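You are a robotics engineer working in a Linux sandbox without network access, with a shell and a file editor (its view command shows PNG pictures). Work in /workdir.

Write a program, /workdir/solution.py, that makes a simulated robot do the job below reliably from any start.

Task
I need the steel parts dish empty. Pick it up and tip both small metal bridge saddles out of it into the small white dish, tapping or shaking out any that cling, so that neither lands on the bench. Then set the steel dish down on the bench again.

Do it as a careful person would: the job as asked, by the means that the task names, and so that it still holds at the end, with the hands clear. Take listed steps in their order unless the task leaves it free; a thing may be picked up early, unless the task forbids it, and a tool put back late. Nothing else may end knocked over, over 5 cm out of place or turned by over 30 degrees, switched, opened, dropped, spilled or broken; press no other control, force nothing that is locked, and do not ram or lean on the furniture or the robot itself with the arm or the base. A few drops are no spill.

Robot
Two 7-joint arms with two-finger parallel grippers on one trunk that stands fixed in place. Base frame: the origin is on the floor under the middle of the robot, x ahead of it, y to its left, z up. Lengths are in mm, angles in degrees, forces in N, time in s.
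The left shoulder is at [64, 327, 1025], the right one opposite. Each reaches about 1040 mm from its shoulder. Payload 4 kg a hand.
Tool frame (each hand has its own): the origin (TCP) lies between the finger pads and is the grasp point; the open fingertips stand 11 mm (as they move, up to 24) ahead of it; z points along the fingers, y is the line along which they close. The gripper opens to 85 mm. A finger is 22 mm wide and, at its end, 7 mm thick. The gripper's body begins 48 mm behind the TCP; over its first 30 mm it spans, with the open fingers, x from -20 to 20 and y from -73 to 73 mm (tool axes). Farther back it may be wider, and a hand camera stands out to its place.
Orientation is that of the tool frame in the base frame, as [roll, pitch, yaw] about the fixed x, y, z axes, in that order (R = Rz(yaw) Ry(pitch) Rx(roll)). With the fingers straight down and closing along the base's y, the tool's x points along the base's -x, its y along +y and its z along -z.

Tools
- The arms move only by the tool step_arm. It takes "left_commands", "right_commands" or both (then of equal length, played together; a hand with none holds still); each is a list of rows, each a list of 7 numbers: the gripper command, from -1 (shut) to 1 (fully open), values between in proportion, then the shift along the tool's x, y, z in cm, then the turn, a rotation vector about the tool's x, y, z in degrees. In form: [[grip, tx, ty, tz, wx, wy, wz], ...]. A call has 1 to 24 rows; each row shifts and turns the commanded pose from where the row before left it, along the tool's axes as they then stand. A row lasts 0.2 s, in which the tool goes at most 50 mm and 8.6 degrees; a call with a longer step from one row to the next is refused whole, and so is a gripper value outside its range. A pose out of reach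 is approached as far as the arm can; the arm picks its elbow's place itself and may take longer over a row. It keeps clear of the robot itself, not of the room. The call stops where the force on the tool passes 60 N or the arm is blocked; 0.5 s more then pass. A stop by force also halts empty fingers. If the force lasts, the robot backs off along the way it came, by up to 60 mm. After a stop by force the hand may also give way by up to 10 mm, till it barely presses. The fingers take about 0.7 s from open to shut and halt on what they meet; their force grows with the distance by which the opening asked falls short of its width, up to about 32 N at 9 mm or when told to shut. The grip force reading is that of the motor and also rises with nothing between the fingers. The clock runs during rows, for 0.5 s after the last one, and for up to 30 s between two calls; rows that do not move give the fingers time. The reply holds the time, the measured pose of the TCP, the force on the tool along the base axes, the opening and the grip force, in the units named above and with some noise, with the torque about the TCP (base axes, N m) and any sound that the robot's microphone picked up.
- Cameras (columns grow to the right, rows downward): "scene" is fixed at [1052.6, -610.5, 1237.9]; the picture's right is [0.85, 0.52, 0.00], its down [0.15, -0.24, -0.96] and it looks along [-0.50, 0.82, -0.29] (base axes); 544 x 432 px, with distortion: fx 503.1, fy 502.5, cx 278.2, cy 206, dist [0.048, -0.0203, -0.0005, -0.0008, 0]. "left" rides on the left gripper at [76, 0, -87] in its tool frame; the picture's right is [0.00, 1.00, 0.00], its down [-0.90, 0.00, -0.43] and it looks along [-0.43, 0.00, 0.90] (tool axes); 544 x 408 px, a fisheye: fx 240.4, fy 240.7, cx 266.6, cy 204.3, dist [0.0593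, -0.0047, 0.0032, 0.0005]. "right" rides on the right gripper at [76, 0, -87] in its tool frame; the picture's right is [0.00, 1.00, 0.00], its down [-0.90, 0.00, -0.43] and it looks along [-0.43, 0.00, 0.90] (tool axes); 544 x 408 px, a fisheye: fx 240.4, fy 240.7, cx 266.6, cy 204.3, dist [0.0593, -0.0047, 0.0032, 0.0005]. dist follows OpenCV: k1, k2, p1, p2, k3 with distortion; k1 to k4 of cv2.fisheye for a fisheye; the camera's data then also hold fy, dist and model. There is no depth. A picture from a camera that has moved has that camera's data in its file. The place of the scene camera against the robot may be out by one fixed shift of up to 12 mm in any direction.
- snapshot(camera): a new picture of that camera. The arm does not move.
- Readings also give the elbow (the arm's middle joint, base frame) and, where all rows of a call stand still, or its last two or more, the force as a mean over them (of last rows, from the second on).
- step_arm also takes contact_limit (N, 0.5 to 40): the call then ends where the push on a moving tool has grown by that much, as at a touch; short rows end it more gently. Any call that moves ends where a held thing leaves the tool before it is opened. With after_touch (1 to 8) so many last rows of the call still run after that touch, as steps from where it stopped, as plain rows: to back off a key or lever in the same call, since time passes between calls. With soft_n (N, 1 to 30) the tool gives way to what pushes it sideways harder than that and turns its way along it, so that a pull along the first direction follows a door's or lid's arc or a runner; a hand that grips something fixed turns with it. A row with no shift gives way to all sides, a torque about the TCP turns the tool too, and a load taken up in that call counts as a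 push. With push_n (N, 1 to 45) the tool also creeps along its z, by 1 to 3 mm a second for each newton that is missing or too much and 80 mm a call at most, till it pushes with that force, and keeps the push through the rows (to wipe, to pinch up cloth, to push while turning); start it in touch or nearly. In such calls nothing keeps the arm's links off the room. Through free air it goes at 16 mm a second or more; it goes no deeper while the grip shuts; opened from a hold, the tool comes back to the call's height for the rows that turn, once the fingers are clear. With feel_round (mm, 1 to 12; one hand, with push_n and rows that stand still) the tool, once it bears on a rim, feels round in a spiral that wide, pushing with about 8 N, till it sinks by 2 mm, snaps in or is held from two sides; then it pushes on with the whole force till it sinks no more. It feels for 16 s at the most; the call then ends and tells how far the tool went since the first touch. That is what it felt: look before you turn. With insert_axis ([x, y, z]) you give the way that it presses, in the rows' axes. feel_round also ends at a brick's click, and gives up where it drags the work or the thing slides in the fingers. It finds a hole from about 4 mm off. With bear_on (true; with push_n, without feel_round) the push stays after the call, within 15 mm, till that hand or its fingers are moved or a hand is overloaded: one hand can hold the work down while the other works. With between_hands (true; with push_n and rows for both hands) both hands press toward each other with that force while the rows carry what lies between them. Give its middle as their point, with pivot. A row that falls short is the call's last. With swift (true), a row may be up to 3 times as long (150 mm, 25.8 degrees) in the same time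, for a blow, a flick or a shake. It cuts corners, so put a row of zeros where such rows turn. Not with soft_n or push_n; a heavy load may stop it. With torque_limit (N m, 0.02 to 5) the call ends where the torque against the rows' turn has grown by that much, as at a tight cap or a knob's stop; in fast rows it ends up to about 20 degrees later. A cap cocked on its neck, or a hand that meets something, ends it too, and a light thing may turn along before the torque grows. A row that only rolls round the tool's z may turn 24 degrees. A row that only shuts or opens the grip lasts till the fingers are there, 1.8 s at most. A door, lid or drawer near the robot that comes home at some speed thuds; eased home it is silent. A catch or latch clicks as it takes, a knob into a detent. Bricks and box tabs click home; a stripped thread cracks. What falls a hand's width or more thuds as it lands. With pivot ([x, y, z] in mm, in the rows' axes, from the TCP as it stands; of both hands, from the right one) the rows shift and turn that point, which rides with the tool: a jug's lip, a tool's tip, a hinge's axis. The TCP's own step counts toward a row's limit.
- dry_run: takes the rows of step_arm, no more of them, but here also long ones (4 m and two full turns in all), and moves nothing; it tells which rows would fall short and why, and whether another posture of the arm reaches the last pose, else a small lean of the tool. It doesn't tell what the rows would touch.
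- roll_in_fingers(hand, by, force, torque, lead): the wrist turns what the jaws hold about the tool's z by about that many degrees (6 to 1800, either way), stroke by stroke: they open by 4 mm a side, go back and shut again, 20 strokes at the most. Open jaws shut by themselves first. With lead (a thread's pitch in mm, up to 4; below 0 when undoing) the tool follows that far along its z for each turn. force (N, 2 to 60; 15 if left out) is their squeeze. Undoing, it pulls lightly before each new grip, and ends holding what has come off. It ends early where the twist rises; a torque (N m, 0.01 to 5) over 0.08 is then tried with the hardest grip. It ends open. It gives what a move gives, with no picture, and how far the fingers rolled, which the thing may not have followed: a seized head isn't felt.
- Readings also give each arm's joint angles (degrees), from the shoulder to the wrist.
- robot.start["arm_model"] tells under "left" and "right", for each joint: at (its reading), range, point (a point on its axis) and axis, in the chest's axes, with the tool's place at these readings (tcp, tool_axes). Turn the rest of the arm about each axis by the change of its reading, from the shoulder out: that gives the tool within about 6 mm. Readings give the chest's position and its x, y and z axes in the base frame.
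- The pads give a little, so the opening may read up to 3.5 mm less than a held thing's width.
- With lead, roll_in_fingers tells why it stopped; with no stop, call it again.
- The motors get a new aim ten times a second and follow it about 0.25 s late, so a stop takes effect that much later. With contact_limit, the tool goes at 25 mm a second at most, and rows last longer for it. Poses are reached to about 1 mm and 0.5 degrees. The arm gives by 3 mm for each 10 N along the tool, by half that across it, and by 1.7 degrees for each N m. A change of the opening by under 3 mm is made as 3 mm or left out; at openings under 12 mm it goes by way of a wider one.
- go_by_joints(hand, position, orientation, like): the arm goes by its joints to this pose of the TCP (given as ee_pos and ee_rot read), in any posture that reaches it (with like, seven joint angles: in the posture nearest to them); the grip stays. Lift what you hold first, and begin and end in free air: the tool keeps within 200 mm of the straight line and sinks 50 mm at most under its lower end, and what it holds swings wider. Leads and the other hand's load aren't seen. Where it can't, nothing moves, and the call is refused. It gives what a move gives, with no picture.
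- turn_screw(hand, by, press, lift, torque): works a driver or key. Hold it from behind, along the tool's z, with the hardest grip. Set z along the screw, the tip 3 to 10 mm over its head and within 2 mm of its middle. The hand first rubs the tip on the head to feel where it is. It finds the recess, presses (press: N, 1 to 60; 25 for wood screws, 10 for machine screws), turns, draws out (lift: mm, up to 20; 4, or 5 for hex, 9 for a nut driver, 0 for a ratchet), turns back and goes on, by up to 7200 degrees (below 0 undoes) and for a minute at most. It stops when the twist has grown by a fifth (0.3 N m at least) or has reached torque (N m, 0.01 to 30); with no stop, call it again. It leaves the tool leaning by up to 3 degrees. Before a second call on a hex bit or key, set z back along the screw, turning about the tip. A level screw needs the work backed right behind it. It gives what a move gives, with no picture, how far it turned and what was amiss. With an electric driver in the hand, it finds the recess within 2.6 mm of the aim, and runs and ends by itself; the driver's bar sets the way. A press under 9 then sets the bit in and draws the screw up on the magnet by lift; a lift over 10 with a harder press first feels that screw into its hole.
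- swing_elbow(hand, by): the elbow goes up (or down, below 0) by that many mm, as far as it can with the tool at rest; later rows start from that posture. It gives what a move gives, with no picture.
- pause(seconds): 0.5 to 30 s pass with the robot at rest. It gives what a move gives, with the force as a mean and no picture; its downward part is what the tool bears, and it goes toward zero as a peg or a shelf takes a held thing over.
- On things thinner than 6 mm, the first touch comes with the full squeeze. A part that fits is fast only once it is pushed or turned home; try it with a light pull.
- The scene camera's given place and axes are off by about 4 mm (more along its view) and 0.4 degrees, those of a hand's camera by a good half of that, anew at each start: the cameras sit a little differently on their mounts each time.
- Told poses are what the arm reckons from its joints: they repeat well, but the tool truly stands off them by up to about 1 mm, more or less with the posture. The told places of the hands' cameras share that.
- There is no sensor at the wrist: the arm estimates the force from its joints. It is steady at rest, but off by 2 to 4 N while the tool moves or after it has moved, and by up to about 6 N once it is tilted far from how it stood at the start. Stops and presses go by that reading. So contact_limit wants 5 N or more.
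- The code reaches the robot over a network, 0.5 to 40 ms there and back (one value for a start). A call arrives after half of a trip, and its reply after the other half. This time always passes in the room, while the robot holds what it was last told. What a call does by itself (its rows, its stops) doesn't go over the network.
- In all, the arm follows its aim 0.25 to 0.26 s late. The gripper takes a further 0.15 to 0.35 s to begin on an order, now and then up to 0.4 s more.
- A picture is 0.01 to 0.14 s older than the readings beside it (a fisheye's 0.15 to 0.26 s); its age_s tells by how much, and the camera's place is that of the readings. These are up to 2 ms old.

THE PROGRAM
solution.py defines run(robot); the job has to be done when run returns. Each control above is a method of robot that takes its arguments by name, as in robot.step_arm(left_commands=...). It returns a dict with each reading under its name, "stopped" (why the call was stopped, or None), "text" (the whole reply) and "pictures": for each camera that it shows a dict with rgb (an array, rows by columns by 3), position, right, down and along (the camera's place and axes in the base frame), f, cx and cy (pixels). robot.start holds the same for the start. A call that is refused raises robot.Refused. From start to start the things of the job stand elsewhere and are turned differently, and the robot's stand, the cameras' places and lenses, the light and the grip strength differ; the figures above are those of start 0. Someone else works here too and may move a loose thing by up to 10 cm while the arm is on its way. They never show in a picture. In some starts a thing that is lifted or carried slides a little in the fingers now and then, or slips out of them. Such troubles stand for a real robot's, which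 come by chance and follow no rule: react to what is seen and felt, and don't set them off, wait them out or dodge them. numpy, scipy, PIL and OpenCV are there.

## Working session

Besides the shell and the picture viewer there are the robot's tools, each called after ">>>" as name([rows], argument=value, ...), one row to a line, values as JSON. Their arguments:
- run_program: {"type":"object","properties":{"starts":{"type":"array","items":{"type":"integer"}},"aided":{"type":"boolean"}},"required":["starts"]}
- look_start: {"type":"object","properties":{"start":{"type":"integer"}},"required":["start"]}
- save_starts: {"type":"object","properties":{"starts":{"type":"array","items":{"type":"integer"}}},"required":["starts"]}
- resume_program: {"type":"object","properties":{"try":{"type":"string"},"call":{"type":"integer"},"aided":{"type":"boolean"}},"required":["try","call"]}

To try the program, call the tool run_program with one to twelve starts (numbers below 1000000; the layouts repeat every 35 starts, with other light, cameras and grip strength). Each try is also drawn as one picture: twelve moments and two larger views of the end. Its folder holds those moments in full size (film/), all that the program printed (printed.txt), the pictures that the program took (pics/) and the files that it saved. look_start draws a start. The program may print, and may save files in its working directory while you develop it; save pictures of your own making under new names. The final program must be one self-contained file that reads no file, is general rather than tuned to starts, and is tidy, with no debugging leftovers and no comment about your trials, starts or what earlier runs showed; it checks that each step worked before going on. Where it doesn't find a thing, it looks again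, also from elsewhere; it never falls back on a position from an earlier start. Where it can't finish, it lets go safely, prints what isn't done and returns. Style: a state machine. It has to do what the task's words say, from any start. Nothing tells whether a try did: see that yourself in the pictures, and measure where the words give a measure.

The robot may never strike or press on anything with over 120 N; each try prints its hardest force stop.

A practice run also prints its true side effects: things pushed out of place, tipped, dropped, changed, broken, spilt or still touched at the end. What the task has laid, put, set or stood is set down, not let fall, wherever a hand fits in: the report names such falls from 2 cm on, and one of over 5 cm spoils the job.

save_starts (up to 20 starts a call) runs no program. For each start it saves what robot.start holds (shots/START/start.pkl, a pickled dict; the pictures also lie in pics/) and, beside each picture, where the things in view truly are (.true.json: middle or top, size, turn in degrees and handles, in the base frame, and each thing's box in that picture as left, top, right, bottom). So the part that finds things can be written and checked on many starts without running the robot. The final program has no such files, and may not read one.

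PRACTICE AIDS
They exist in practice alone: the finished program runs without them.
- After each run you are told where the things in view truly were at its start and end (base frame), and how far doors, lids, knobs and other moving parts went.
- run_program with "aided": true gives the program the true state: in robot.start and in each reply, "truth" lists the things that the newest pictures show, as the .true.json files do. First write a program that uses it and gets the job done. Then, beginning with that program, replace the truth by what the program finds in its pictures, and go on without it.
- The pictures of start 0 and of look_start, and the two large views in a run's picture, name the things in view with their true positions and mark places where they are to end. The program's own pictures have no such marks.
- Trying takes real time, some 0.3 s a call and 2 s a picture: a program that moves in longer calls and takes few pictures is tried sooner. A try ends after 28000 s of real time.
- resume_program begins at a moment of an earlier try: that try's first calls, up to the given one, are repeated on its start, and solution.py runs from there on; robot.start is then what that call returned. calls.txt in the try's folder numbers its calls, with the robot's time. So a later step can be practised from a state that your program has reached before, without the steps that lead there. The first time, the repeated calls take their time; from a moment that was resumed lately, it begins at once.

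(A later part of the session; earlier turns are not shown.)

```bash
cd /workdir; wc -l src/*.py; cat src/10_head.py src/20_geom.py src/30_pic.py src/40_rims.py
```

```text
   58 src/10_head.py
   58 src/20_geom.py
   66 src/30_pic.py
  114 src/40_rims.py
  184 src/50_arm.py
  372 src/60_job.py
  852 total
"""Empty the steel parts dish into the small white dish and set it down again.

The steel dish is wider than the jaws, so one hand pinches its wall, carries it
low over the bench, brings the lip opposite the pinch over the white dish and
tips it about that lip. Both dishes are found by their round rims. Lengths are
in mm, angles in degrees, places in the base frame unless stated otherwise.
"""
import math
from collections import Counter
from dataclasses import dataclass
from enum import Enum, auto

import cv2
import numpy as np
from scipy.spatial.transform import Rotation

UP = np.array([0.0, 0.0, 1.0])
FLAT = np.array([1.0, 1.0, 0.0])


@dataclass(frozen=True)
class Shape:
    """A round dish. Its frame lies in the middle of the rim, z up."""
    name: str
    height: float
    rings: tuple            # (radius, z, weight) of the edges seen from above, the rim first
    floor: tuple            # (radius, z) of the smooth part of its floor
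    bright: bool            # always lighter than the bench

    @property
    def radius(self):
        return self.rings[0][0]


STEEL = Shape("steel dish", 29.5, ((50.5, 0, 1.0), (46, -3, 0.4), (41.5, -16, 0.8)), (38, -16), False)
WHITE = Shape("white dish", 28.0, ((34.3, 0, 1.0),), (21, -24), True)

# The steel dish in its own frame, with x toward the pinch.
LIP = np.array([-49.0, 0.0, 0.0])
UNDERSIDE = np.array([(-42.0, 0.0, -20.5), (-30.0, 0.0, -29.5)])
DOWN_THE_WALL = np.array([-0.259, 0.0, -0.966])

# Where searching begins. The bench's height is measured at the first pinch.
BENCH_GUESS = 850.0
SEARCH_AREA = (600, 1080, -450, 500)

CARRY_HEIGHT = 15.0         # of the foot over the bench
BESIDE = 120.0              # between the dishes' middles where tilting begins
READY_TILT = 60.0           # the saddles still rest in the corner
POUR_TILT = 110.0
EASY_SPAN = 690.0           # shoulder to wrist; beyond it the elbow gets unsteady
FULL_SPAN = 712.0

OPEN, AJAR, NARROW, SHUT = 1.0, -0.55, -0.7, -1.0


class Trouble(Exception):
    """A step did not work as planned."""


# ---------------------------------------------------------------- geometry

def unit(v):
    v = np.asarray(v, float)
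    return v / np.linalg.norm(v)


def turn(axis, degrees):
    return Rotation.from_rotvec(unit(axis) * math.radians(degrees)).as_matrix()


def bearing(v):
    return math.degrees(math.atan2(v[1], v[0]))


def level(degrees):
    """The level unit vector with that bearing."""
    return turn(UP, degrees)[:, 0]


def gap(a, b):
    """Level distance between two points."""
    return float(np.linalg.norm((a - b) * FLAT))


def circle(radius, z, count):
    a = np.linspace(0, 2 * np.pi, count, endpoint=False)
    return np.stack([radius * np.cos(a), radius * np.sin(a), np.full(count, z)], -1)


class Pose:
    """A place p and axes R (columns)."""

    def __init__(self, p, R=None):
        self.p = np.array(p, float)
        self.R = np.eye(3) if R is None else np.array(R, float)

    def __mul__(self, other):
        return Pose(self.p + self.R @ other.p, self.R @ other.R)

    def inverse(self):
        return Pose(-self.R.T @ self.p, self.R.T)

    def place(self, points):
        return np.asarray(points, float) @ self.R.T + self.p

    def shifted(self, by):
        return Pose(self.p + by, self.R)

    def offset(self, other):
        """Distance and angle to another pose."""
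        angle = Rotation.from_matrix(self.R.T @ other.R).magnitude()
        return float(np.linalg.norm(other.p - self.p)), math.degrees(angle)

    def tilt(self):
        return math.degrees(math.acos(np.clip(self.R[2, 2], -1, 1)))


# ---------------------------------------------------------------- pictures

class Picture:
    """A camera picture with its lens model and a mask of what may be used."""

    def __init__(self, data, shift=0.0):
        self.axes = np.array([data["right"], data["down"], data["along"]], float)
        self.origin = np.array(data["position"], float) + shift * self.axes[2]
        self.focal = np.array([data["f"], data.get("fy", data["f"])], float)
        self.middle = np.array([data["cx"], data["cy"]], float)
        self.dist = np.append(np.array(data.get("dist", []), float), np.zeros(5))
        self.fisheye = data.get("model") == "fisheye"
        # Brightness on a log scale, so that contrasts do not depend on the light.
        rgb = np.asarray(data["rgb"], np.float32)
        self.tone = cv2.GaussianBlur(np.log(rgb.mean(-1) + 12), (0, 0), 0.8)
        self.grey = rgb.min(-1) > 0.78 * rgb.max(-1)
        self.slope = np.dstack([cv2.Sobel(self.tone, cv2.CV_32F, a, 1 - a, scale=1 / 8) for a in (1, 0)])
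        self.clear = np.ones(self.tone.shape, np.uint8)

    def project(self, points):
        q = (np.asarray(points, float) - self.origin) @ self.axes.T
        x, y, z, k = q[..., 0], q[..., 1], q[..., 2], self.dist
        if self.fisheye:
            r = np.hypot(x, y) + 1e-9
            t = np.arctan2(r, z)
            scale = t * (1 + k[0] * t**2 + k[1] * t**4 + k[2] * t**6 + k[3] * t**8) / r
            return np.stack([x * scale, y * scale], -1) * self.focal + self.middle
        x, y = (np.clip(v / np.maximum(z, 1e-6), -1.2, 1.2) for v in (x, y))
        r2 = x * x + y * y
        scale = 1 + k[0] * r2 + k[1] * r2**2 + k[4] * r2**3
        u = x * scale + 2 * k[2] * x * y + k[3] * (r2 + 2 * x * x)
        v = y * scale + 2 * k[3] * x * y + k[2] * (r2 + 2 * y * y)
        return np.stack([u, v], -1) * self.focal + self.middle

    def sample(self, image, pixels):
        pixels = pixels.astype(np.float32)
        return cv2.remap(image, pixels[..., 0], pixels[..., 1], cv2.INTER_LINEAR,
                         borderMode=cv2.BORDER_REPLICATE)

    def usable(self, pixels):
        pixels = pixels.astype(np.float32)
        return cv2.remap(self.clear, pixels[..., 0], pixels[..., 1], cv2.INTER_NEAREST) > 0

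    def outline(self, points, margin=0):
        """Mask of the picture area covered by the convex hull of some points."""
        mask = np.zeros_like(self.clear)
        hull = cv2.convexHull(np.round(self.project(points)).astype(np.int32))
        cv2.fillConvexPoly(mask, hull, 1)
        return cv2.dilate(mask, np.ones((2 * margin + 1, 2 * margin + 1), np.uint8))

    def hide(self, points, margin=3):
        self.clear[self.outline(points, margin) > 0] = 0

    def hide_gripper(self, tool, opening):
        """Masks the hand that carries this camera."""
        half = opening / 2
        tip = 11 + 13 * math.sqrt(max(0.0, 1 - (opening / 85) ** 2))
        pad = [(11, half, tip), (11, half + 11, tip), (11, half, tip - 42), (11, half + 16, tip - 42)]
        link = [(16, half + 1, tip - 44), (11, half + 33, tip - 42), (12, 66, -70), (19, 2, -62)]
        body = [(20, 0, -48), (20, 45, -48), (38, 0, -85), (30, 45, -85)]
        for part in (pad, link, body):
            for side in (1, -1):
                corners = np.array([(front * x, side * y, z) for x, y, z in part for front in (1, -1)])
                self.hide(tool.place(corners))


def find_rim(picture, shape, z, area, avoid=None):
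    """Searches area (x0, x1, y0, y1) for a level rim at height z.

    Returns its middle and a score that nears 1 where a clean edge runs all round.
    """
    cell = 1.5
    border = shape.radius + 25
    xs = np.arange(area[0] - border, area[1] + border, cell)
    ys = np.arange(area[2] - border, area[3] + border, cell)
    grid = np.stack(np.meshgrid(xs, ys, [z], indexing="ij"), -1)[:, :, 0]
    pixels = picture.project(grid)
    seen = picture.usable(pixels).astype(np.float32)
    du, dv = np.moveaxis(picture.sample(picture.slope, pixels), -1, 0)
    strength = du**2 + dv**2
    strength = seen * strength / (strength + 0.035**2)
    gx, gy = (du * d[..., 0] + dv * d[..., 1] for d in np.gradient(pixels, axis=(0, 1)))
    edge = strength * np.exp(2j * np.arctan2(gy, gx))

    reach = int(border / cell)
    kx, ky = np.mgrid[-reach:reach + 1, -reach:reach + 1] * cell
    r, across = np.hypot(kx, ky), 2 * np.arctan2(ky, kx)
    ring = np.exp(-0.5 * ((r - shape.radius) / 1.2) ** 2)
    around = 1.0 * ((r > shape.radius + 10) & (r < border))

    def mean(image, weights, total):
        return cv2.filter2D(image.astype(np.float32), -1, (weights / total.sum()).astype(np.float32))

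    score = mean(edge.real, ring * np.cos(across), ring) + mean(edge.imag, ring * np.sin(across), ring)
    score = score / np.maximum(mean(seen, ring, ring), 0.6) - 0.5 * mean(strength, around, around)
    if shape.bright:
        tone = seen * picture.sample(picture.tone, pixels)
        inside, outside = (mean(tone, k, k) / (mean(seen, k, k) + 1e-3)
                           for k in (1.0 * (r < shape.radius), around))
        score *= np.clip((inside - outside) / 0.3, 0, 1)
    if avoid is not None:
        score[np.linalg.norm((grid - avoid) * FLAT, axis=-1) < 60] = -1
    score, grid = (a[reach:-reach, reach:-reach] for a in (score, grid))
    best = np.unravel_index(np.argmax(score), score.shape)
    return grid[best], float(score[best])


def fit_dish(picture, shape, guess, spread):
    """Refines a dish's pose until its rings lie on the picture's edges.

    spread is the doubt about guess: shifts along its x, y and z, then tilts about
    its x and y. Returns the pose and the share of the visible rim that has an edge.
    """
    rings = np.array([circle(radius, z, 72) for radius, z, _ in shape.rings])
    weights = np.array([weight for _, _, weight in shape.rings])[:, None]

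    def poses(trials):
        changes = trials * spread
        tilts = np.pad(np.radians(changes[:, 3:]), ((0, 0), (0, 1)))
        return guess.place(changes[:, :3]), guess.R @ Rotation.from_rotvec(tilts).as_matrix()

    def edges(trials):
        """Steepness across every ring point of every trial, and what the first one has in view."""
        middles, axes = poses(trials)
        pixels = picture.project(rings @ axes.transpose(0, 2, 1)[:, None] + middles[:, None, None])
        along = np.roll(pixels, -1, 2) - np.roll(pixels, 1, 2)
        along /= np.linalg.norm(along, axis=-1, keepdims=True) + 1e-9
        slope = picture.sample(picture.slope, pixels.reshape(len(trials), -1, 2)).reshape(pixels.shape)
        steep = np.abs(slope[..., 0] * along[..., 1] - slope[..., 1] * along[..., 0])
        return steep, picture.usable(pixels[0])

    draw = np.random.default_rng(0)
    best, scatter = np.zeros(5), np.eye(5)
    for count in [1500] * 3 + [300] * 8:
        trials = np.vstack([best, draw.multivariate_normal(best, scatter, count)])
        steep, seen = edges(trials)
        share = weights * seen / max((weights * seen).sum(), 20)
        score = (share * steep / (steep + 0.1)).sum((1, 2)) - 0.002 * (trials**2).sum(1)
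        elite = trials[np.argsort(score)[-25:]]
        best, scatter = elite[-1], 1.5 * np.cov(elite.T) + 1e-5 * np.eye(5)

    steep, seen = edges(best[None])
    middles, axes = poses(best[None])
    return Pose(middles[0], axes[0]), (seen[0] & (steep[0, 0] > 0.03)).sum() / max(seen[0].sum(), 28)


def sight(picture, shape, near, avoid, doubt=4.0):
    """The rim's middle of a dish that stands within a good 10 cm of near, or None."""
    area = (near[0] - 130, near[0] + 130, near[1] - 130, near[1] + 130)
    middle, score = find_rim(picture, shape, near[2], area, avoid)
    if score < 0.25:
        return None
    pose, support = fit_dish(picture, shape, Pose(middle), (2.5, 2.5, doubt, 0, 0))
    return pose.p if support > 0.75 else None


def shows_parts(picture, shape, pose):
    """Whether fine detail, such as a saddle's edges and slot, lies on a dish's smooth floor."""
    floor = picture.outline(pose.place(circle(*shape.floor, 36)))
    floor &= picture.outline(pose.place(circle(0.87 * shape.radius, -3, 36))) & picture.clear
    floor = cv2.erode(floor, np.ones((5, 5), np.uint8))
    # Turned steel glints in a star around its middle.
    floor &= 1 - picture.outline(pose.place(circle(4, shape.floor[1], 12)))
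    disc = cv2.getStructuringElement(cv2.MORPH_ELLIPSE, (7, 7))
    closed, opened = (cv2.morphologyEx(picture.tone, how, disc) for how in (cv2.MORPH_CLOSE, cv2.MORPH_OPEN))
    return int(floor[closed - opened > (0.08 if shape.bright else 0.12)].sum()) > 20


def shows_strays(picture, dishes):
    """Whether a small, light grey thing lies on the bench round the first of dishes: (shape, middle) pairs."""
    shape, middle = dishes[0]
    bench = picture.outline(middle + circle(80, -shape.height, 36)) & picture.clear
    for shape, middle in dishes:
        body = np.vstack([circle(shape.radius, 0, 36), circle(0.8 * shape.radius, -shape.height, 36)])
        bench &= 1 - picture.outline(middle + body, margin=5)
    lighter = cv2.morphologyEx(picture.tone, cv2.MORPH_TOPHAT, np.ones((21, 21), np.uint8)) > 0.3
    stats = cv2.connectedComponentsWithStats((lighter & picture.grey).astype(np.uint8) & bench)[2][1:]
    return any(area > 50 and max(width, height) < 36 for _, _, width, height, area in stats)
```

```bash
cd /workdir; cat src/50_arm.py src/60_job.py
```

```text
# ---------------------------------------------------------------- the arms

class Arm:
    """One arm with its gripper and camera."""

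    WRIST = 309.5           # behind the TCP
    # Elbow up and wrist unflipped: the joints then have room for the whole pour.
    POSTURE = [15, 55, 0, 60, -15, 15, -10]

    def __init__(self, robot, name):
        self.robot, self.name, self.reply = robot, name, robot.start
        self.shoulder = np.add(robot.start["chest position"], robot.start["arm_model"][name]["point"][1])
        self.rest, self.rest_joints = self.pose(), list(self.read("joint angles"))
        self.aim = self.rest        # the commanded pose, on which rows build
        self.grip = OPEN
        self.resting = True
        self.camera_shift = 0.0     # how far the camera sits ahead of its told place

    def read(self, what):
        return self.reply[f"{self.name}_{what}"]

    def pose(self):
        axes = Rotation.from_euler("xyz", self.read("ee_rot"), degrees=True).as_matrix()
        return Pose(self.read("ee_pos"), axes)

    def is_at(self, goal):
        distance, angle = self.pose().offset(goal)
        return distance < 7 and angle < 3

    def span(self, tool):
        return float(np.linalg.norm(tool.place([0, 0, -self.WRIST]) - self.shoulder))

    def within(self, tool, span):
        """The tool pose, drawn toward the shoulder until the arm spans no more than that."""
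        inward = unit((self.shoulder - tool.p) * FLAT)
        for _ in range(100):
            if self.span(tool) <= span:
                break
            tool = tool.shifted(3 * inward)
        return tool

    def viewpoint(self, target, height=70.0, aside=0.0):
        """A tool pose from which the camera looks down on target."""
        ahead = level(bearing(target - self.shoulder) + aside)
        z, x = unit(ahead - UP), unit(ahead + UP)
        tool = Pose(target - 0.7 * height * ahead + height * UP, np.column_stack([x, np.cross(z, x), z]))
        return self.within(tool, EASY_SPAN)

    def follow(self, poses, mm=40.0, degrees=7.0, **options):
        """Moves through the poses in rows of limited length. Returns whether it got there."""
        at, rows = self.aim, []
        for goal in poses:
            distance, angle = at.offset(goal)
            count = max(1, math.ceil(distance / mm - 1e-6), math.ceil(angle / degrees - 1e-6))
            shift = (goal.p - at.p) / count
            spin = Rotation.from_matrix(at.R.T @ goal.R).as_rotvec() / count
            for _ in range(count):
                rows.append([self.grip, *(at.R.T @ shift / 10).tolist(), *np.degrees(spin).tolist()])
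                at = Pose(at.p + shift, at.R @ Rotation.from_rotvec(spin).as_matrix())
        for first in range(0, len(rows), 24):
            self.reply = self.robot.step_arm(**{f"{self.name}_commands": rows[first:first + 24]}, **options)
            if self.reply["stopped"]:
                break
        arrived = not self.reply["stopped"] and self.is_at(at)
        self.aim = at if arrived else self.pose()
        return arrived

    def move(self, *poses, **options):
        """Like follow, but comes to rest for a sharp picture and insists on arriving."""
        if not self.follow([*poses, poses[-1]], **options):
            raise Trouble(self.reply["stopped"] or f"the {self.name} arm fell short")

    def touch(self, goal, mm, force):
        """Moves slowly toward goal. Returns whether something stopped it on the way."""
        self.follow([goal], mm=mm, contact_limit=force)
        return bool(self.reply["stopped"])

    def set_grip(self, grip):
        """Sets the fingers and lets them come to rest."""
        self.grip = grip
        self.follow([self.aim] * 3)

    def swing(self, goal, like):
        """Goes by the joints, into the posture nearest to like."""
        angles = Rotation.from_matrix(goal.R).as_euler("xyz", degrees=True)
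        self.reply = self.robot.go_by_joints(hand=self.name, position=goal.p.tolist(),
                                             orientation=angles.tolist(), like=like)
        self.aim = self.pose()

    def visit(self, goal):
        """Takes the open hand to a pose in free air."""
        self.grip = OPEN
        if self.resting:
            self.swing(goal.shifted(60 * UP), self.POSTURE)
            self.resting = False
        if self.aim.p[2] < goal.p[2] - 10:
            self.move(self.aim.shifted((goal.p[2] - self.aim.p[2]) * UP), goal)
        else:
            self.move(goal)

    def withdraw(self):
        if not self.resting:
            self.follow([self.within(self.aim.shifted(90 * UP), EASY_SPAN)])

    def park(self):
        if not self.resting:
            self.withdraw()
            self.swing(self.rest, self.rest_joints)
            self.resting = True

    def look(self):
        picture = Picture(self.robot.snapshot(camera=self.name)["pictures"][self.name], self.camera_shift)
        picture.hide_gripper(self.pose(), self.read("width"))
        return picture


class Pinch:
    """A way to hold the steel dish by its wall: with which arm, and how the fingers lean along the rim."""

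    # Tool points that hang lowest: the knuckles and the block opposite the camera.
    BULGES = np.array([(x, side * y, z) for side in (1, -1) for x, y, z in
                       ((-11, 20, 24), (-11, 43, -18), (-12, 66, -70), (-57, 25, -85), (-57, 25, -125))])

    def __init__(self, arm, side, lean):
        self.arm, self.side, self.lean = arm, side, lean
        down, along = turn([0, 1, 0], 20) @ -UP, np.array([0.0, side, 0.0])
        c, s = math.cos(math.radians(lean)), math.sin(math.radians(lean))
        z, x = c * down + s * along, c * along - s * down
        lowest_corner = np.array([42.5, -2.5 * side, -17.5])
        self.tool = Pose(lowest_corner - 24 * z + 11 * x, np.column_stack([x, np.cross(z, x), z]))

    def axes(self, place, tilt=0.0):
        """The dish's axes at that tilt, with the fingers pointing from the shoulder to place."""
        tilted = turn([0, 1, 0], -tilt)
        heading = bearing(place - self.arm.shoulder)
        return turn(UP, heading - bearing(tilted @ self.tool.R[:, 2])) @ tilted

    def upright(self, middle):
        return Pose(middle, self.axes(middle))

    def pouring(self, white, tilt, rise=0.0):
        """The dish's pose with its lip over the white dish, short of the middle."""
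        short, height = np.interp(tilt, [READY_TILT, 76], [22, 8]), np.interp(tilt, [READY_TILT, 80], [12, 5])
        lip = white - short * self.axes(white, 90)[:, 2] + (height + rise) * UP
        axes = self.axes(white, tilt)
        return Pose(lip - axes @ LIP, axes)

    def tilting(self, middle, white):
        """Dish poses from upright at middle to ready for pouring, lifted clear of the white dish."""
        begin, end = self.upright(middle), self.pouring(white, READY_TILT)
        lows = [dish.place(UNDERSIDE)[:, 2].min() for dish in (begin, end)]
        path = []
        for u in np.linspace(0, 1, 10):
            way = np.interp(u, [0.3, 1], [0, 1])
            axes = self.axes(middle + way * (white - middle), np.interp(u, [0.06, 1], [0, READY_TILT]))
            lip = begin.place(LIP) + way * (end.place(LIP) - begin.place(LIP))
            dish = Pose(lip - axes @ LIP, axes)
            path.append(dish.shifted((np.interp(u, [0, 0.25], lows) - dish.place(UNDERSIDE)[:, 2].min()) * UP))
        return path

    def span(self, dish):
        """How far the arm must span to have the dish there."""
        return self.arm.span(dish * self.tool)

    def span_over(self, middle):
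        return self.span(self.upright(middle + 35 * UP))

    def span_to_pour(self, white):
        return self.span(self.pouring(white, READY_TILT))

    def crowding(self, middle, white):
        """How much room the hand lacks to the white dish while the steel dish stands at middle."""
        points = (self.upright(middle) * self.tool).place(self.BULGES) - white
        room = np.maximum(np.linalg.norm(points * FLAT, axis=1) - WHITE.radius, points[:, 2])
        return max(0.0, 12 - room.min())

    def awkwardness(self, steel, white):
        """Least with a middling lean and the lip toward the white dish, which then need not be crossed."""
        facing = unit(self.axes(white, 35)[:, 0] * FLAT) @ unit((steel - white) * FLAT)
        # Pinched on the arm's own side, the saddles slide out one behind the other.
        own_side = (self.side > 0) == (self.arm.name == "right")
        return max(self.lean - 40, 0.1 * (40 - self.lean)) + 40 * max(0.5 - facing, 0) + 5 * (not own_side)


# ---------------------------------------------------------------- the job

class State(Enum):
    FIND = auto()           # both dishes, roughly
    LOOK = auto()           # choose the arm and look at the white dish from near
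    CHECK = auto()          # look into the steel dish as it stands on the bench
    GRASP = auto()
    CARRY = auto()          # one leg: toward the white dish or, once empty, back
    TILT = auto()
    POUR = auto()
    SHAKE = auto()
    LEVEL = auto()
    SET_DOWN = auto()
    CONFIRM = auto()        # look into the white dish and round it
    GIVE_UP = auto()
    DONE = auto()


class Job:
    """Each state is a method of the same name that returns the next state."""

    LIMITS = {State.FIND: 5, State.LOOK: 16, State.GRASP: 14, State.POUR: 4}
    REGRIPS = 5

    def __init__(self, robot):
        self.robot = robot
        self.arms = [Arm(robot, "left"), Arm(robot, "right")]
        self.visits = Counter()
        self.bench, self.bench_felt = BENCH_GUESS, False
        self.steel = self.white = None      # the rims' middles, as they stand on the bench
        self.home = None                    # where the steel dish goes back to
        self.pinch = None
        self.hold = None                    # the held dish in the tool frame
        self.first_hold = self.first_width = None
        self.tilted = self.emptied = self.handing_over = False
        self.regrips = 0
        self.trouble = "the saddles stay in the steel dish"

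    @property
    def arm(self):
        return self.pinch.arm

    def run(self):
        state = State.FIND
        while state is not State.DONE:
            self.visits[state] += 1
            if self.visits[state] > self.LIMITS.get(state, 80):
                state = State.GIVE_UP
            try:
                state = getattr(self, state.name.lower())()
            except (Trouble, self.robot.Refused) as trouble:
                self.trouble = str(trouble)
                print(f"Trouble in {state.name}: {trouble}")
                state = self.after_trouble(state)

    def after_trouble(self, state):
        if state is State.GIVE_UP:
            return State.DONE
        if self.hold is not None:
            return State.LEVEL if self.tilted and self.gripping() else State.SET_DOWN
        return State.LOOK if state in (State.GRASP, State.SET_DOWN) else State.FIND

    # ------------------------------------------------------------ planning

    def standing(self, shape, place):
        """The rim's middle of a dish that stands on the bench under place."""
        return place * FLAT + (self.bench + shape.height) * UP

    def beside_white(self):
        """Where tilting begins: between the dishes, so surely over the bench."""
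        distance = gap(self.steel, self.white)
        if distance < BESIDE + 30:
            return self.steel
        return self.standing(STEEL, self.white + (self.steel - self.white) * BESIDE / distance)

    def choose_pinch(self):
        """The easiest pinch. If no arm reaches both dishes, one that can bring the steel dish nearer."""
        goal = self.home if self.emptied else self.beside_white()

        def rank(pinch):
            taking, going = pinch.span_over(self.steel), pinch.span_over(goal)
            if not self.emptied:
                going = max(going, pinch.span_to_pour(self.white))
            span = taking if going > FULL_SPAN else max(taking, going)
            crowding = max(pinch.crowding(place, self.white) for place in (self.steel, goal))
            cost = max(span - EASY_SPAN, 0) + 0.01 * span + 3 * crowding + 3 * pinch.arm.resting
            return taking > FULL_SPAN, going > FULL_SPAN, cost + pinch.awkwardness(self.steel, self.white)

        arms = [self.arm] if self.emptied else self.arms
        self.pinch = min((Pinch(arm, side, lean) for arm in arms for side in (1, -1)
                          for lean in range(30, 60, 5)), key=rank)
        out_of_reach, self.handing_over, _ = rank(self.pinch)
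        if out_of_reach:
            raise Trouble("the steel dish is out of reach")
        self.make_way(self.arm)

    def make_way(self, arm):
        for other in self.arms:
            if other is not arm:
                other.park()

    # ------------------------------------------------------------ looking

    def overviews(self):
        """Sets of pictures of the bench: the scene camera's at first, then those of each hand."""
        if self.visits[State.FIND] == 1:
            yield [Picture(self.robot.start["pictures"]["scene"])]
        for arm in self.arms if self.visits[State.FIND] % 2 else self.arms[::-1]:
            self.make_way(arm)
            pictures = []
            for share in (0.0, 0.7):
                target = np.array([np.mean(SEARCH_AREA[:2]), share * arm.shoulder[1], self.bench])
                arm.visit(arm.viewpoint(target, height=230))
                pictures.append(arm.look())
            yield pictures

    def locate(self, shape, near, avoid):
        """Looks at a dish from above, from further views if need be. Returns its middle and the picture."""
        for height, aside in ((70, 0), (70, 0), (130, 15), (70, -10)):
            self.arm.visit(self.arm.viewpoint(self.standing(shape, near), height, aside))
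            picture = self.arm.look()
            middle = sight(picture, shape, self.standing(shape, near), avoid)
            if middle is not None:
                if gap(middle, near) < 40 and height < 100:
                    return middle, picture
                near = middle
        raise Trouble(f"the {shape.name} is not seen standing where it was")

    def watch_hold(self):
        """Measures how the dish lies in the fingers now. Returns the picture and the dish's pose."""
        if not self.gripping():
            raise Trouble("the steel dish has left the fingers")
        picture, tool = self.arm.look(), self.arm.pose()
        fits = []
        for slide, spread in ((0, (3, 3, 4, 4, 5)), (6, (4, 5, 6, 10, 9))):
            fits.append(fit_dish(picture, STEEL, tool * self.hold * Pose(slide * DOWN_THE_WALL), spread))
            if fits[-1][1] > 0.88:
                break
        dish, support = max(fits, key=lambda fit: fit[1])
        if support < 0.65:
            raise Trouble("the steel dish is not seen in the fingers")
        self.hold = tool.inverse() * dish
        return picture, dish

    def watch_white(self, picture, dish):
        """Finds the white dish anew, past the held one. Returns whether it is seen."""
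        picture.hide(dish.place(np.vstack([circle(STEEL.radius, 0, 36), circle(32, -STEEL.height, 18)])))
        middle = sight(picture, WHITE, self.white, None, doubt=1.0)
        if middle is not None:
            self.white = self.standing(WHITE, middle)
        return middle is not None

    # ------------------------------------------------------------ holding

    def gripping(self):
        return 1.2 < self.arm.read("width") < 9

    def slide(self):
        """How far the dish has slid. The jaws also close a little as they leave its curved wall."""
        change = self.first_hold.inverse() * self.hold
        seen = max(-change.p[2], 0.5 * change.tilt())
        felt = 4 * (self.first_width - self.arm.read("width"))
        return (seen + felt) / 2

    def wants_regrip(self, tolerated):
        if self.slide() <= tolerated or self.regrips >= self.REGRIPS:
            return False
        self.regrips += 1
        print("The steel dish has slid in the fingers; setting it down for a new grip.")
        return True

    def tool_for(self, dish):
        return dish * self.hold.inverse()

    def move_dish(self, dishes, **options):
        self.arm.move(*map(self.tool_for, dishes), **options)

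    def swing_dish(self, dishes):
        """Moves the dish briskly along a path that may bend inward where the arm is too short for it."""
        tools = [self.arm.within(self.tool_for(dish), FULL_SPAN) for dish in dishes]
        self.arm.move(*tools, mm=60, degrees=16, swift=True)

    def feel_for_floor(self):
        """Lowers the fingers astride the wall until the inner one touches the floor."""
        def down_the_wall(depth):
            return self.pinch.upright(self.steel) * Pose(depth * DOWN_THE_WALL) * self.pinch.tool

        arm = self.arm
        arm.grip = AJAR
        arm.move(down_the_wall(-45))
        middle = sight(arm.look(), STEEL, self.steel, self.white)
        if middle is None or gap(middle, self.steel) > 10:
            self.steel = self.steel if middle is None else middle
            raise Trouble("the steel dish is no longer under the hand")
        self.steel = np.append(middle[:2], (middle[2] + self.steel[2]) / 2)

        try:
            arm.move(down_the_wall(-36), down_the_wall(-8), mm=10)
            arm.set_grip(NARROW)
            if not arm.touch(down_the_wall(14), mm=1.5, force=5):
                raise Trouble("the finger did not find the steel dish's floor")
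        except Trouble:
            self.let_go()
            raise
        wall = self.pinch.axes(self.steel) @ DOWN_THE_WALL
        depth = float((arm.pose().p - down_the_wall(0).p) @ wall)
        arm.follow([down_the_wall(depth - 0.7)])
        self.steel = self.steel + depth * wall[2] * UP

    def let_go(self):
        self.hold, self.tilted = None, False
        self.arm.set_grip(AJAR)
        self.arm.move(self.arm.aim.shifted(-45 * self.pinch.axes(self.steel) @ DOWN_THE_WALL), mm=15)

    # ------------------------------------------------------------ states

    def find(self):
        found = {STEEL: (None, 0.33), WHITE: (None, 0.36)}
        for pictures in self.overviews():
            for shape in found:
                avoid = found[STEEL][0] if shape is WHITE else None
                rims = [find_rim(picture, shape, self.bench + shape.height, SEARCH_AREA, avoid)
                        for picture in pictures]
                found[shape] = max(found[shape], *rims, key=lambda rim: rim[1])
            missing = [shape.name for shape in found if found[shape][0] is None]
            if not missing:
                self.steel, self.white = found[STEEL][0], found[WHITE][0]
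                return State.LOOK
        raise Trouble(" and ".join(missing) + " not found")

    def look(self):
        self.choose_pinch()
        if not self.handing_over:
            self.white = self.standing(WHITE, self.locate(WHITE, self.white, self.steel)[0])
        return State.CHECK

    def check(self):
        self.steel, picture = self.locate(STEEL, self.steel, self.white)
        self.emptied = self.visits[State.POUR] > 0 and not shows_parts(picture, STEEL, Pose(self.steel))
        if self.emptied and (self.home is None or gap(self.steel, self.home) < 25
                             or self.visits[State.GRASP] >= self.LIMITS[State.GRASP]):
            return State.CONFIRM
        arm = self.arm
        self.choose_pinch()
        return State.GRASP if self.arm is arm else State.LOOK

    def grasp(self):
        arm = self.arm
        self.feel_for_floor()
        expected = self.pinch.upright(self.steel)
        self.hold = arm.pose().inverse() * expected
        arm.set_grip(SHUT)
        picture = arm.look()
        dish, support = fit_dish(picture, STEEL, expected, (3, 3, 5, 1, 1))
        if not self.gripping() or support < 0.7:
            raise Trouble("the pinch has missed the wall")

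        # The touch gives the true height, and with it the camera's error along its view.
        felt = self.steel[2] - STEEL.height
        self.bench, self.bench_felt = min(felt, self.bench) if self.bench_felt else felt, True
        error = (self.bench + STEEL.height - dish.p[2]) / picture.axes[2, 2]
        arm.camera_shift += error
        dish = dish.shifted(error * picture.axes[2])

        self.steel, self.white = dish.p, self.standing(WHITE, self.white)
        self.home = self.steel if self.home is None else self.home
        self.hold = self.first_hold = arm.pose().inverse() * dish
        self.first_width = arm.read("width")
        self.move_dish([self.pinch.upright(self.steel + CARRY_HEIGHT * UP)], mm=8)
        return State.CARRY

    def carry(self):
        self.watch_white(*self.watch_hold())
        goal = self.home if self.emptied else self.beside_white()
        distance = gap(goal, self.steel)
        arrived = distance < 3
        if (arrived and self.emptied) or self.wants_regrip(9 if self.emptied else 5.5):
            return State.SET_DOWN
        if arrived and self.pinch.span_to_pour(self.white) < FULL_SPAN:
            return State.TILT

        room = min(100, gap(self.steel, self.white) - 1)
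        leg = []
        for share in np.linspace(0, 1, 6)[1:] / max(1, math.ceil(distance / 150)):
            place = self.steel + share * (goal - self.steel) * FLAT
            dish = self.pinch.upright(place + CARRY_HEIGHT * UP)
            if arrived or self.pinch.span(dish) > FULL_SPAN or gap(place, self.white) < room:
                break
            leg.append(dish)
        if not leg:
            # This is as far as this pinch can bring it: the dish will not be brought back from here.
            self.home = None
            return State.SET_DOWN
        self.move_dish(leg)
        self.steel = self.standing(STEEL, leg[-1].p)
        return State.CARRY

    def tilt(self):
        self.tilted = True
        self.swing_dish(self.pinch.tilting(self.steel + CARRY_HEIGHT * UP, self.white)[1:])
        aimed_at = self.white
        if not self.watch_white(*self.watch_hold()) or gap(self.white, aimed_at) > 15:
            raise Trouble("the white dish is not under the lip")
        return State.LEVEL if self.wants_regrip(11) else State.POUR

    def pour(self):
        tilts = (66, 72, 77, 81, 85, 89, 93, 97, 103, POUR_TILT)
        self.move_dish([self.pinch.pouring(self.white, tilt) for tilt in tilts])
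        picture, dish = self.watch_hold()
        # If an earlier pour left one in, it may cling where the fingers hide it.
        if shows_parts(picture, STEEL, dish) or self.visits[State.POUR] > 1:
            return State.SHAKE
        self.emptied = True
        return State.LEVEL

    def shake(self):
        for stroke in (15, 25, 40):
            low, high = (self.pinch.pouring(self.white, POUR_TILT + 5, rise) for rise in (3, 3 + stroke))
            self.move_dish([low] + [high, high, low, low] * 3, mm=150, swift=True)
            picture, dish = self.watch_hold()
            self.emptied = not shows_parts(picture, STEEL, dish)
            if self.emptied or self.slide() > 11:
                break
        return State.LEVEL

    def level(self):
        self.tilted = False
        if gap(self.steel, self.white) < 95:
            self.steel = self.standing(STEEL, self.white + BESIDE * unit((self.steel - self.white) * FLAT))
        path = self.pinch.tilting(self.steel + CARRY_HEIGHT * UP, self.white)
        path += [self.pinch.pouring(self.white, tilt) for tilt in (71, 84, 97)]
        tilt = (self.arm.pose() * self.hold).tilt()
        self.swing_dish([dish for dish in reversed(path) if dish.tilt() < tilt + 3])
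        return State.CARRY if self.emptied and self.home is not None else State.SET_DOWN

    def set_down(self):
        """Sets the dish down, if the hand still has it, and takes the hand off."""
        if self.gripping():
            above, below = (self.tool_for(self.pinch.upright(self.steel + z * UP)) for z in (9, -25))
            self.arm.follow([above], mm=15)
            if not self.arm.touch(below, mm=2, force=8):
                print("The bench was not felt under the steel dish.")
        self.let_go()
        return State.CHECK if self.emptied else State.LOOK

    def confirm(self):
        middle, picture = self.locate(WHITE, self.white, self.steel)
        if shows_strays(picture, [(WHITE, middle), (STEEL, self.steel)]):
            print("Not done: the steel dish stands empty, but a saddle seems to lie on the bench.")
        elif not shows_parts(picture, WHITE, Pose(middle)):
            print("Not done: the steel dish stands empty, but no saddle is seen in the white dish.")
        else:
            print("Done: the saddles are in the white dish and the steel dish stands empty on the bench.")
        self.arm.withdraw()
        return State.DONE

    def give_up(self):
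        left = "checking that both dishes stand as they should" if self.emptied else "emptying the steel dish"
        print(f"Not done: {left} ({self.trouble}).")
        if self.hold is not None:
            if self.tilted and self.gripping():
                self.level()
            self.set_down()
        for arm in self.arms:
            arm.withdraw()
        return State.DONE


def run(robot):
    Job(robot).run()
```

```bash
cd /workdir; cat dev/harness.py dev/sum.sh dev/show.sh; ls runs | tail -30
```

```text
# ================= harness
import builtins, pickle, time, traceback
LOG = open('log.txt', 'w')
def log(*a): builtins.print(*a, file=LOG, flush=True)
def print(*a): log('PRINT', *a); builtins.print(*a)
def r1(v): return None if v is None else np.round(v, 1).tolist()
_P = Picture.__init__; PICS = []
def _pi(s, data, shift=0.0):
    _P(s, data, shift); s.n = len(PICS); s.im = cv2.resize(np.asarray(data['rgb'])[:, :, ::-1], None, fx=1, fy=1).copy(); s.data = data; s.shift = shift; PICS.append(s); s.tag = CUR[0]
Picture.__init__ = _pi; CUR = ['']
_fit, _find, _shows = fit_dish, find_rim, shows_parts
def fit_dish(p, shape, guess, spread):
    pose, s = _fit(p, shape, guess, spread)
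    for rad, z, _ in shape.rings:
        for q in np.round(p.project(pose.place(circle(rad, z, 36)))).astype(int):
            if 0 <= q[0] < p.im.shape[1] and 0 <= q[1] < p.im.shape[0]: p.im[q[1], q[0]] = (0, 0, 255)
    log('   fit', p.n, shape.name[:5], r1(pose.p), 'd', r1((guess.inverse() * pose).p), 'tilt', round(pose.tilt()), 'sup', round(s, 2)); return pose, s
def find_rim(p, shape, *a):
    m, s = _find(p, shape, *a); log('   rim', p.n, shape.name[:5], r1(m), 'score', round(s, 2)); return m, s
def shows_parts(p, shape, pose):
    r = _shows(p, shape, pose); log('   parts', p.n, shape.name[:5], r); return r
def wrap(name):
    f = getattr(Job, name)
    def g(s):
        CUR[0] = name; log(name.upper(), 't', max(a.reply['time_s'] for a in s.arms))
        r = f(s)
        if name in ('look', 'check'): log('   pinch', s.arm.name, s.pinch.side, s.pinch.lean, s.handing_over)
        if name == 'grasp': log('   bench', round(s.bench, 1), 'shift', round(s.arm.camera_shift, 1), 'w', s.first_width, s.arm.read('finger_force'), 'hold', r1((s.pinch.tool * s.hold).p))
        return r
    setattr(Job, name, g)
for st in State:
    if st is not State.DONE: wrap(st.name.lower())
_wh = Job.watch_hold
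def wh(s):
    r = _wh(s); d = s.first_hold.inverse() * s.hold
    log('   hold', r1(d.p), round(d.tilt()), 'w', s.arm.read('width'), 'slide', round(s.slide(), 1)); return r
Job.watch_hold = wh
_fo = Arm.follow
def fo(s, poses, **k):
    r = _fo(s, poses, **k)
    log('   mv', s.name[0], s.reply['time_s'], r, r1(s.pose().offset(poses[-1])), np.round(s.read('joint angles')).astype(int).tolist(), 'F', s.read('wrist_force'), (s.reply['stopped'] or '')[:90])
    for l in s.reply['text'].split('\n'):
        if not l.startswith(('left', 'right', 'time_s', 'chest', 'stopped', 'done')): log('   TEXT', l)
    return r
Arm.follow = fo
class Spy:
    def __init__(s, r): s.r = r; s.truth = None
    def __getattr__(s, n): return getattr(s.r, n)
    def snapshot(s, **k):
        r = s.r.snapshot(**k); TRUTH[:] = r.get('truth', []); return r
TRUTH = []; HOLDS = []
def T(n): return [np.array(t['centre']) for t in TRUTH if t['name'] == n]
_wh2 = Job.watch_hold
def wh2(s):
    before = s.arm.pose() * s.hold
    p, d = _wh2(s)
    if T('steel parts dish'):
        c = T('steel parts dish')[0]
        HOLDS.append(dict(n=p.n, clear=p.clear.copy(), tool=(s.arm.pose().p, s.arm.pose().R), first=(s.first_hold.p, s.first_hold.R), w=s.arm.read('width'), w0=s.first_width, c=c, grasp=s.visits[State.GRASP], tilt=[t['tilt'] for t in TRUTH if t['name'] == 'steel parts dish'][0], saddles=T('bridge saddle')))
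        log('   TRUE err', r1((d.place([0, 0, -14.5]) - c) @ d.R), 'tilt', round(d.tilt()), [t['tilt'] for t in TRUTH if t['name'] == 'steel parts dish'], 'saddles', [np.round((x - c) @ d.R).tolist() for x in T('bridge saddle') if np.linalg.norm(x - c) < 45])
    return p, d
Job.watch_hold = wh2
_ww = Job.watch_white
def ww(s, *a):
    r = _ww(s, *a)
    if T('small oil dish'): log('   TRUE white err', r, r1((s.white - T('small oil dish')[0] - 14 * UP)))
    return r
Job.watch_white = ww
_cf = Job.confirm
def cf(s):
    r = _cf(s)
    if T('small oil dish'):
        A = s.pinch.axes(s.white, 90); log('   TRUE landed (out, side, up)', [np.round(((x - T('small oil dish')[0]) @ A)[::-1]).tolist() for x in T('bridge saddle')])
    return r
Job.confirm = cf
def run(robot):
    j = Job(Spy(robot))
    try: j.run()
    except Exception: log(traceback.format_exc()); builtins.print('CRASH')
    for a in j.arms: a.park()
    pickle.dump(HOLDS, open('holds.pkl', 'wb'))
    log('END', dict((k.name, v) for k, v in j.visits.items()))
    for p in PICS:
        cv2.putText(p.im, f'{p.n} {p.tag}', (5, 395), 0, 0.6, (0, 255, 255), 1); cv2.imwrite(f'ov_{p.n:02d}.jpg', p.im, [1, 92])
    pickle.dump([(p.tag, p.data, p.shift, p.clear) for p in PICS], open('pictures.pkl', 'wb'))
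#!/bin/bash
# short summary of harness logs
for d in "$@"; do echo "== $d $(grep -m1 pinch $d/log.txt) $(grep -h END $d/log.txt | tr -d "' {}:" | sed 's/FIND1,//; s/CONFIRM1//')"; 
grep -h '^   hold' $d/log.txt | awk '{printf "%s ", $NF}'; echo
awk '/^TILT/{f=1} /^(POUR|LEVEL)/{f=0} f&&/TRUE/' $d/log.txt | tr -d '\n' | sed 's/   TRUE//g; s/\.0//g'; grep -h landed $d/log.txt | sed 's/.*up)/ landed/; s/\.0//g'; grep -h 'TEXT\|Traceback\|Error' $d/log.txt | cut -c1-200; done
#!/bin/bash
grep -v 'rim\|fit' $1/log.txt | sed 's/\[[-0-9, ]*\] F.*\]//; s/stopped in row/row/; s/the force on.*//' | awk '/^(GRASP|SET_DOWN|LOOK|CHECK)/{g=1} /^(CARRY|TILT)/{g=0} !(g&&/ mv /)' | cut -c1-130 | tr -s ' ' | tr '\n' ';' | sed 's/;\([A-Z][A-Z]\)/\n\1/g; s/\.0//g'
007_start7
007_start9
008_start39
008_start40
008_start42
008_start50
009_start70
009_start71
009_start72
009_start73
009_start76
009_start78
009_start79
009_start82
009_start84
009_start87
009_start88
009_start89
010_start78
010_start80
010_start81
010_start83
010_start85
010_start86
010_start90
010_start91
010_start92
010_start93
010_start94
010_start99
```

```bash
cd /workdir; grep -v ' mv ' runs/010_start99/log.txt | cut -c1-150 | head -70; cat runs/010_start99/calls.txt | head -20 | cut -c1-200
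```

```text
FIND t 0.0
   rim 0 steel [848.5, -138.5, 879.5] score 0.66
   rim 0 white [734.2, -111.8, 878.0] score 0.82
LOOK t 0.0
   rim 1 white [738.4, -116.6, 878.0] score 0.76
   fit 1 white [738.7, -116.0, 876.2] d [0.3, 0.6, -1.8] tilt 0 sup 1.0
   pinch right 1 40 False
CHECK t 10.4
   rim 2 steel [851.5, -150.5, 879.5] score 0.62
   fit 2 steel [852.0, -149.8, 877.2] d [0.5, 0.7, -2.3] tilt 0 sup 1.0
   pinch right 1 40 False
GRASP t 12.0
   rim 3 steel [852.0, -151.3, 877.2] score 0.75
   fit 3 steel [851.2, -152.3, 878.8] d [-0.8, -1.0, 1.6] tilt 0 sup 0.98
   fit 4 steel [852.0, -153.3, 879.0] d [0.9, 1.0, 0.9] tilt 1 sup 1.0
   bench 848.6 shift 1.0 w 5.3 31.5 hold [1.1, 2.2, -2.2]
CARRY t 24.0
   fit 5 steel [852.1, -152.6, 889.5] d [-0.6, 0.7, -3.0] tilt 1 sup 0.98
   hold [-0.6, 0.7, -3.0] 1 w 4.8 slide 2.5
   TRUE err [-0.5, 2.1, -3.0] tilt 1 [1] saddles [[16.0, 2.0, 3.0], [-14.0, -2.0, 2.0]]
   rim 5 white [772.9, -197.3, 876.6] score 0.0
   TRUE white err False [-22.3, -83.0, -1.4]
TILT t 24.0
   fit 6 steel [778.2, -138.0, 930.5] d [-0.5, 1.0, 0.5] tilt 59 sup 0.93
   hold [-1.1, 1.7, -2.6] 1 w 4.8 slide 2.3
   TRUE err [-2.2, 2.7, -4.0] tilt 59 [59] saddles [[-24.0, 4.0, 1.0], [-34.0, 1.0, 1.0]]
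   rim 6 white [763.9, -32.3, 876.6] score 0.82
   fit 6 white [763.6, -32.2, 876.1] d [-0.3, 0.1, -0.5] tilt 0 sup 1.0
   TRUE white err True [2.6, 0.8, -1.4]
PRINT Trouble in TILT: the white dish is not under the lip
LEVEL t 26.8
SET_DOWN t 30.1
LOOK t 36.6
   rim 7 white [763.3, -34.0, 876.6] score 0.77
   fit 7 white [764.1, -33.5, 874.7] d [0.8, 0.5, -1.9] tilt 0 sup 1.0
   pinch right 1 40 False
CHECK t 38.9
   rim 8 steel [852.3, -157.5, 878.1] score 0.68
   fit 8 steel [852.4, -157.2, 877.0] d [0.1, 0.3, -1.1] tilt 0 sup 1.0
   pinch right 1 40 False
GRASP t 40.5
   rim 9 steel [850.9, -154.2, 877.0] score 0.77
   fit 9 steel [850.6, -155.0, 877.9] d [-0.2, -0.8, 0.9] tilt 0 sup 1.0
   fit 10 steel [852.3, -154.8, 875.9] d [-0.5, 1.6, -2.1] tilt 1 sup 1.0
   bench 848.5 shift -1.3 w 5.3 32.3 hold [1.2, 2.4, -1.5]
CARRY t 52.3
   fit 11 steel [850.3, -156.4, 891.5] d [0.4, -0.2, -0.5] tilt 1 sup 1.0
   hold [0.4, -0.2, -0.5] 1 w 5.3 slide 0.3
   TRUE err [-0.5, 1.4, -1.0] tilt 1 [1] saddles [[-24.0, 5.0, 2.0], [-34.0, 1.0, 2.0]]
   rim 11 white [816.3, -156.8, 876.5] score 0.01
   TRUE white err False [3.1, -0.5, -1.5]
CARRY t 54.2
   fit 12 steel [834.2, -131.3, 891.3] d [-1.0, 0.4, -0.9] tilt 0 sup 0.95
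   hold [-0.6, 0.2, -1.4] 1 w 5.3 slide 0.7
   TRUE err [-1.0, 2.0, -2.1] tilt 0 [0] saddles [[-24.0, 5.0, 2.0], [-34.0, 1.0, 2.0]]
   rim 12 white [763.8, -32.3, 876.5] score 0.37
   fit 12 white [763.6, -32.8, 876.4] d [-0.2, -0.5, -0.1] tilt 0 sup 0.64
   TRUE white err False [3.1, -0.5, -1.5]
TILT t 54.2
   fit 13 steel [806.2, -53.0, 928.8] d [-0.5, 1.0, -0.5] tilt 58 sup 0.91
   hold [-1.2, 1.2, -1.9] 1 w 5.3 slide 0.9
   TRUE err [-2.9, 2.7, -2.6] tilt 58 [60] saddles [[-24.0, 7.0, 2.0], [-35.0, 4.0, 1.0]]
   rim 13 white [762.3, -30.8, 876.5] score 0.72
   fit 13 white [762.0, -31.3, 876.7] d [-0.4, -0.5, 0.1] tilt 0 sup 1.0
   TRUE white err True [1.0, 1.7, -1.5]
POUR t 57.0
   fit 14 steel [747.4, -30.5, 926.3] d [2.1, -2.3, 4.4] tilt 111 sup 0.88
   fit 14 steel [752.8, -29.0, 925.0] d [0.9, 0.7, 6.1] tilt 110 sup 0.82
   hold [1.0, -1.1, 2.4] 2 w 5.3 slide 0.5
   TRUE err [0.8, 0.7, 0.6] tilt 111 [110] saddles []
1 9.3 s go_by_joints
2 10.4 s step_arm
3 10.4 s snapshot
4 12.0 s step_arm
5 12.0 s snapshot
6 13.9 s step_arm
7 14.0 s snapshot
8 15.7 s step_arm
9 17.2 s step_arm
10 19.9 s step_arm
11 20.7 s step_arm
12 22.4 s step_arm
13 22.4 s snapshot
14 24.0 s step_arm
15 24.0 s snapshot
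16 26.8 s step_arm
17 26.8 s snapshot
18 30.1 s step_arm
19 31.0 s step_arm
20 33.6 s step_arm
```

```bash
cd /workdir; for d in runs/009_* runs/010_*; do echo "$d: $(grep -h 'rim\|^[A-Z]' $d/log.txt | awk '/^GRASP/{exit} /white/{print $4,$5}' | tr '\n' ' ') || $(grep -h 'TRUE white' $d/log.txt | awk '{print $4}' | cut -c1 | tr -d '\n')"; done
```

```text
runs/009_start70: [882.7, 305.2, [882.4, 318.4,  || FFTTTFF
runs/009_start71: [848.2, 132.7, [837.4, 132.4,  || FTTTTTTT
runs/009_start72: [812.2, -30.8, [820.9, 13.9, [821.5, 13.8,  || TTTTTT
runs/009_start73: [779.2, 155.2, [766.9, 151.9,  || TTTTTTTTT
runs/009_start76: [683.2, 72.7, [691.9, 85.9,  || TTTTT
runs/009_start78: [986.2, 329.2, [972.4, 309.4,  || FFTTFTFFFF
runs/009_start79: [903.7, 143.2, [898.9, 151.9,  || FFTFFTFFF
runs/009_start82: [830.2, 179.2, [850.9, 174.4,  || FTTTTTTTF
runs/009_start84: [908.2, 165.7, [913.9, 168.4,  || FTTTTTFF
runs/009_start87: [863.2, 218.2, [870.4, 196.9,  || FTTTF
runs/009_start88: [794.2, 126.7, [793.9, 129.4,  || TTTTT
runs/009_start89: [729.7, 269.2, [730.9, 259.9,  || FFFTFFF
runs/010_start78: [986.2, 329.2, [972.4, 309.4,  || FTTTTTF
runs/010_start80: [743.2, 51.7, [747.4, 66.4,  || TTTTT
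runs/010_start81: [803.2, 149.2, [808.9, 120.4,  || TTTTT
runs/010_start83: [875.2, 149.2, [882.4, 151.9,  || TTTTTTTT
runs/010_start85: [900.7, 104.2, [903.4, 112.9,  || FTFTFFF
runs/010_start86: [821.2, 290.2, [816.4, 298.9,  || FFFTTFF
runs/010_start90: [818.2, 110.2, [825.4, 108.4,  || TTTTTT
runs/010_start91: [687.7, 161.2, [690.4, 168.4,  || TTTTTT
runs/010_start92: [825.7, 156.7, [816.4, 153.4,  || FFTFFF
runs/010_start93: [831.7, 98.2, [832.9, 66.4,  || TTTTT
runs/010_start94: [875.2, 153.7, [883.9, 150.4,  || FFTFF
runs/010_start99: [734.2, -111.8, [738.4, -116.6,  || FTFFTFF
```

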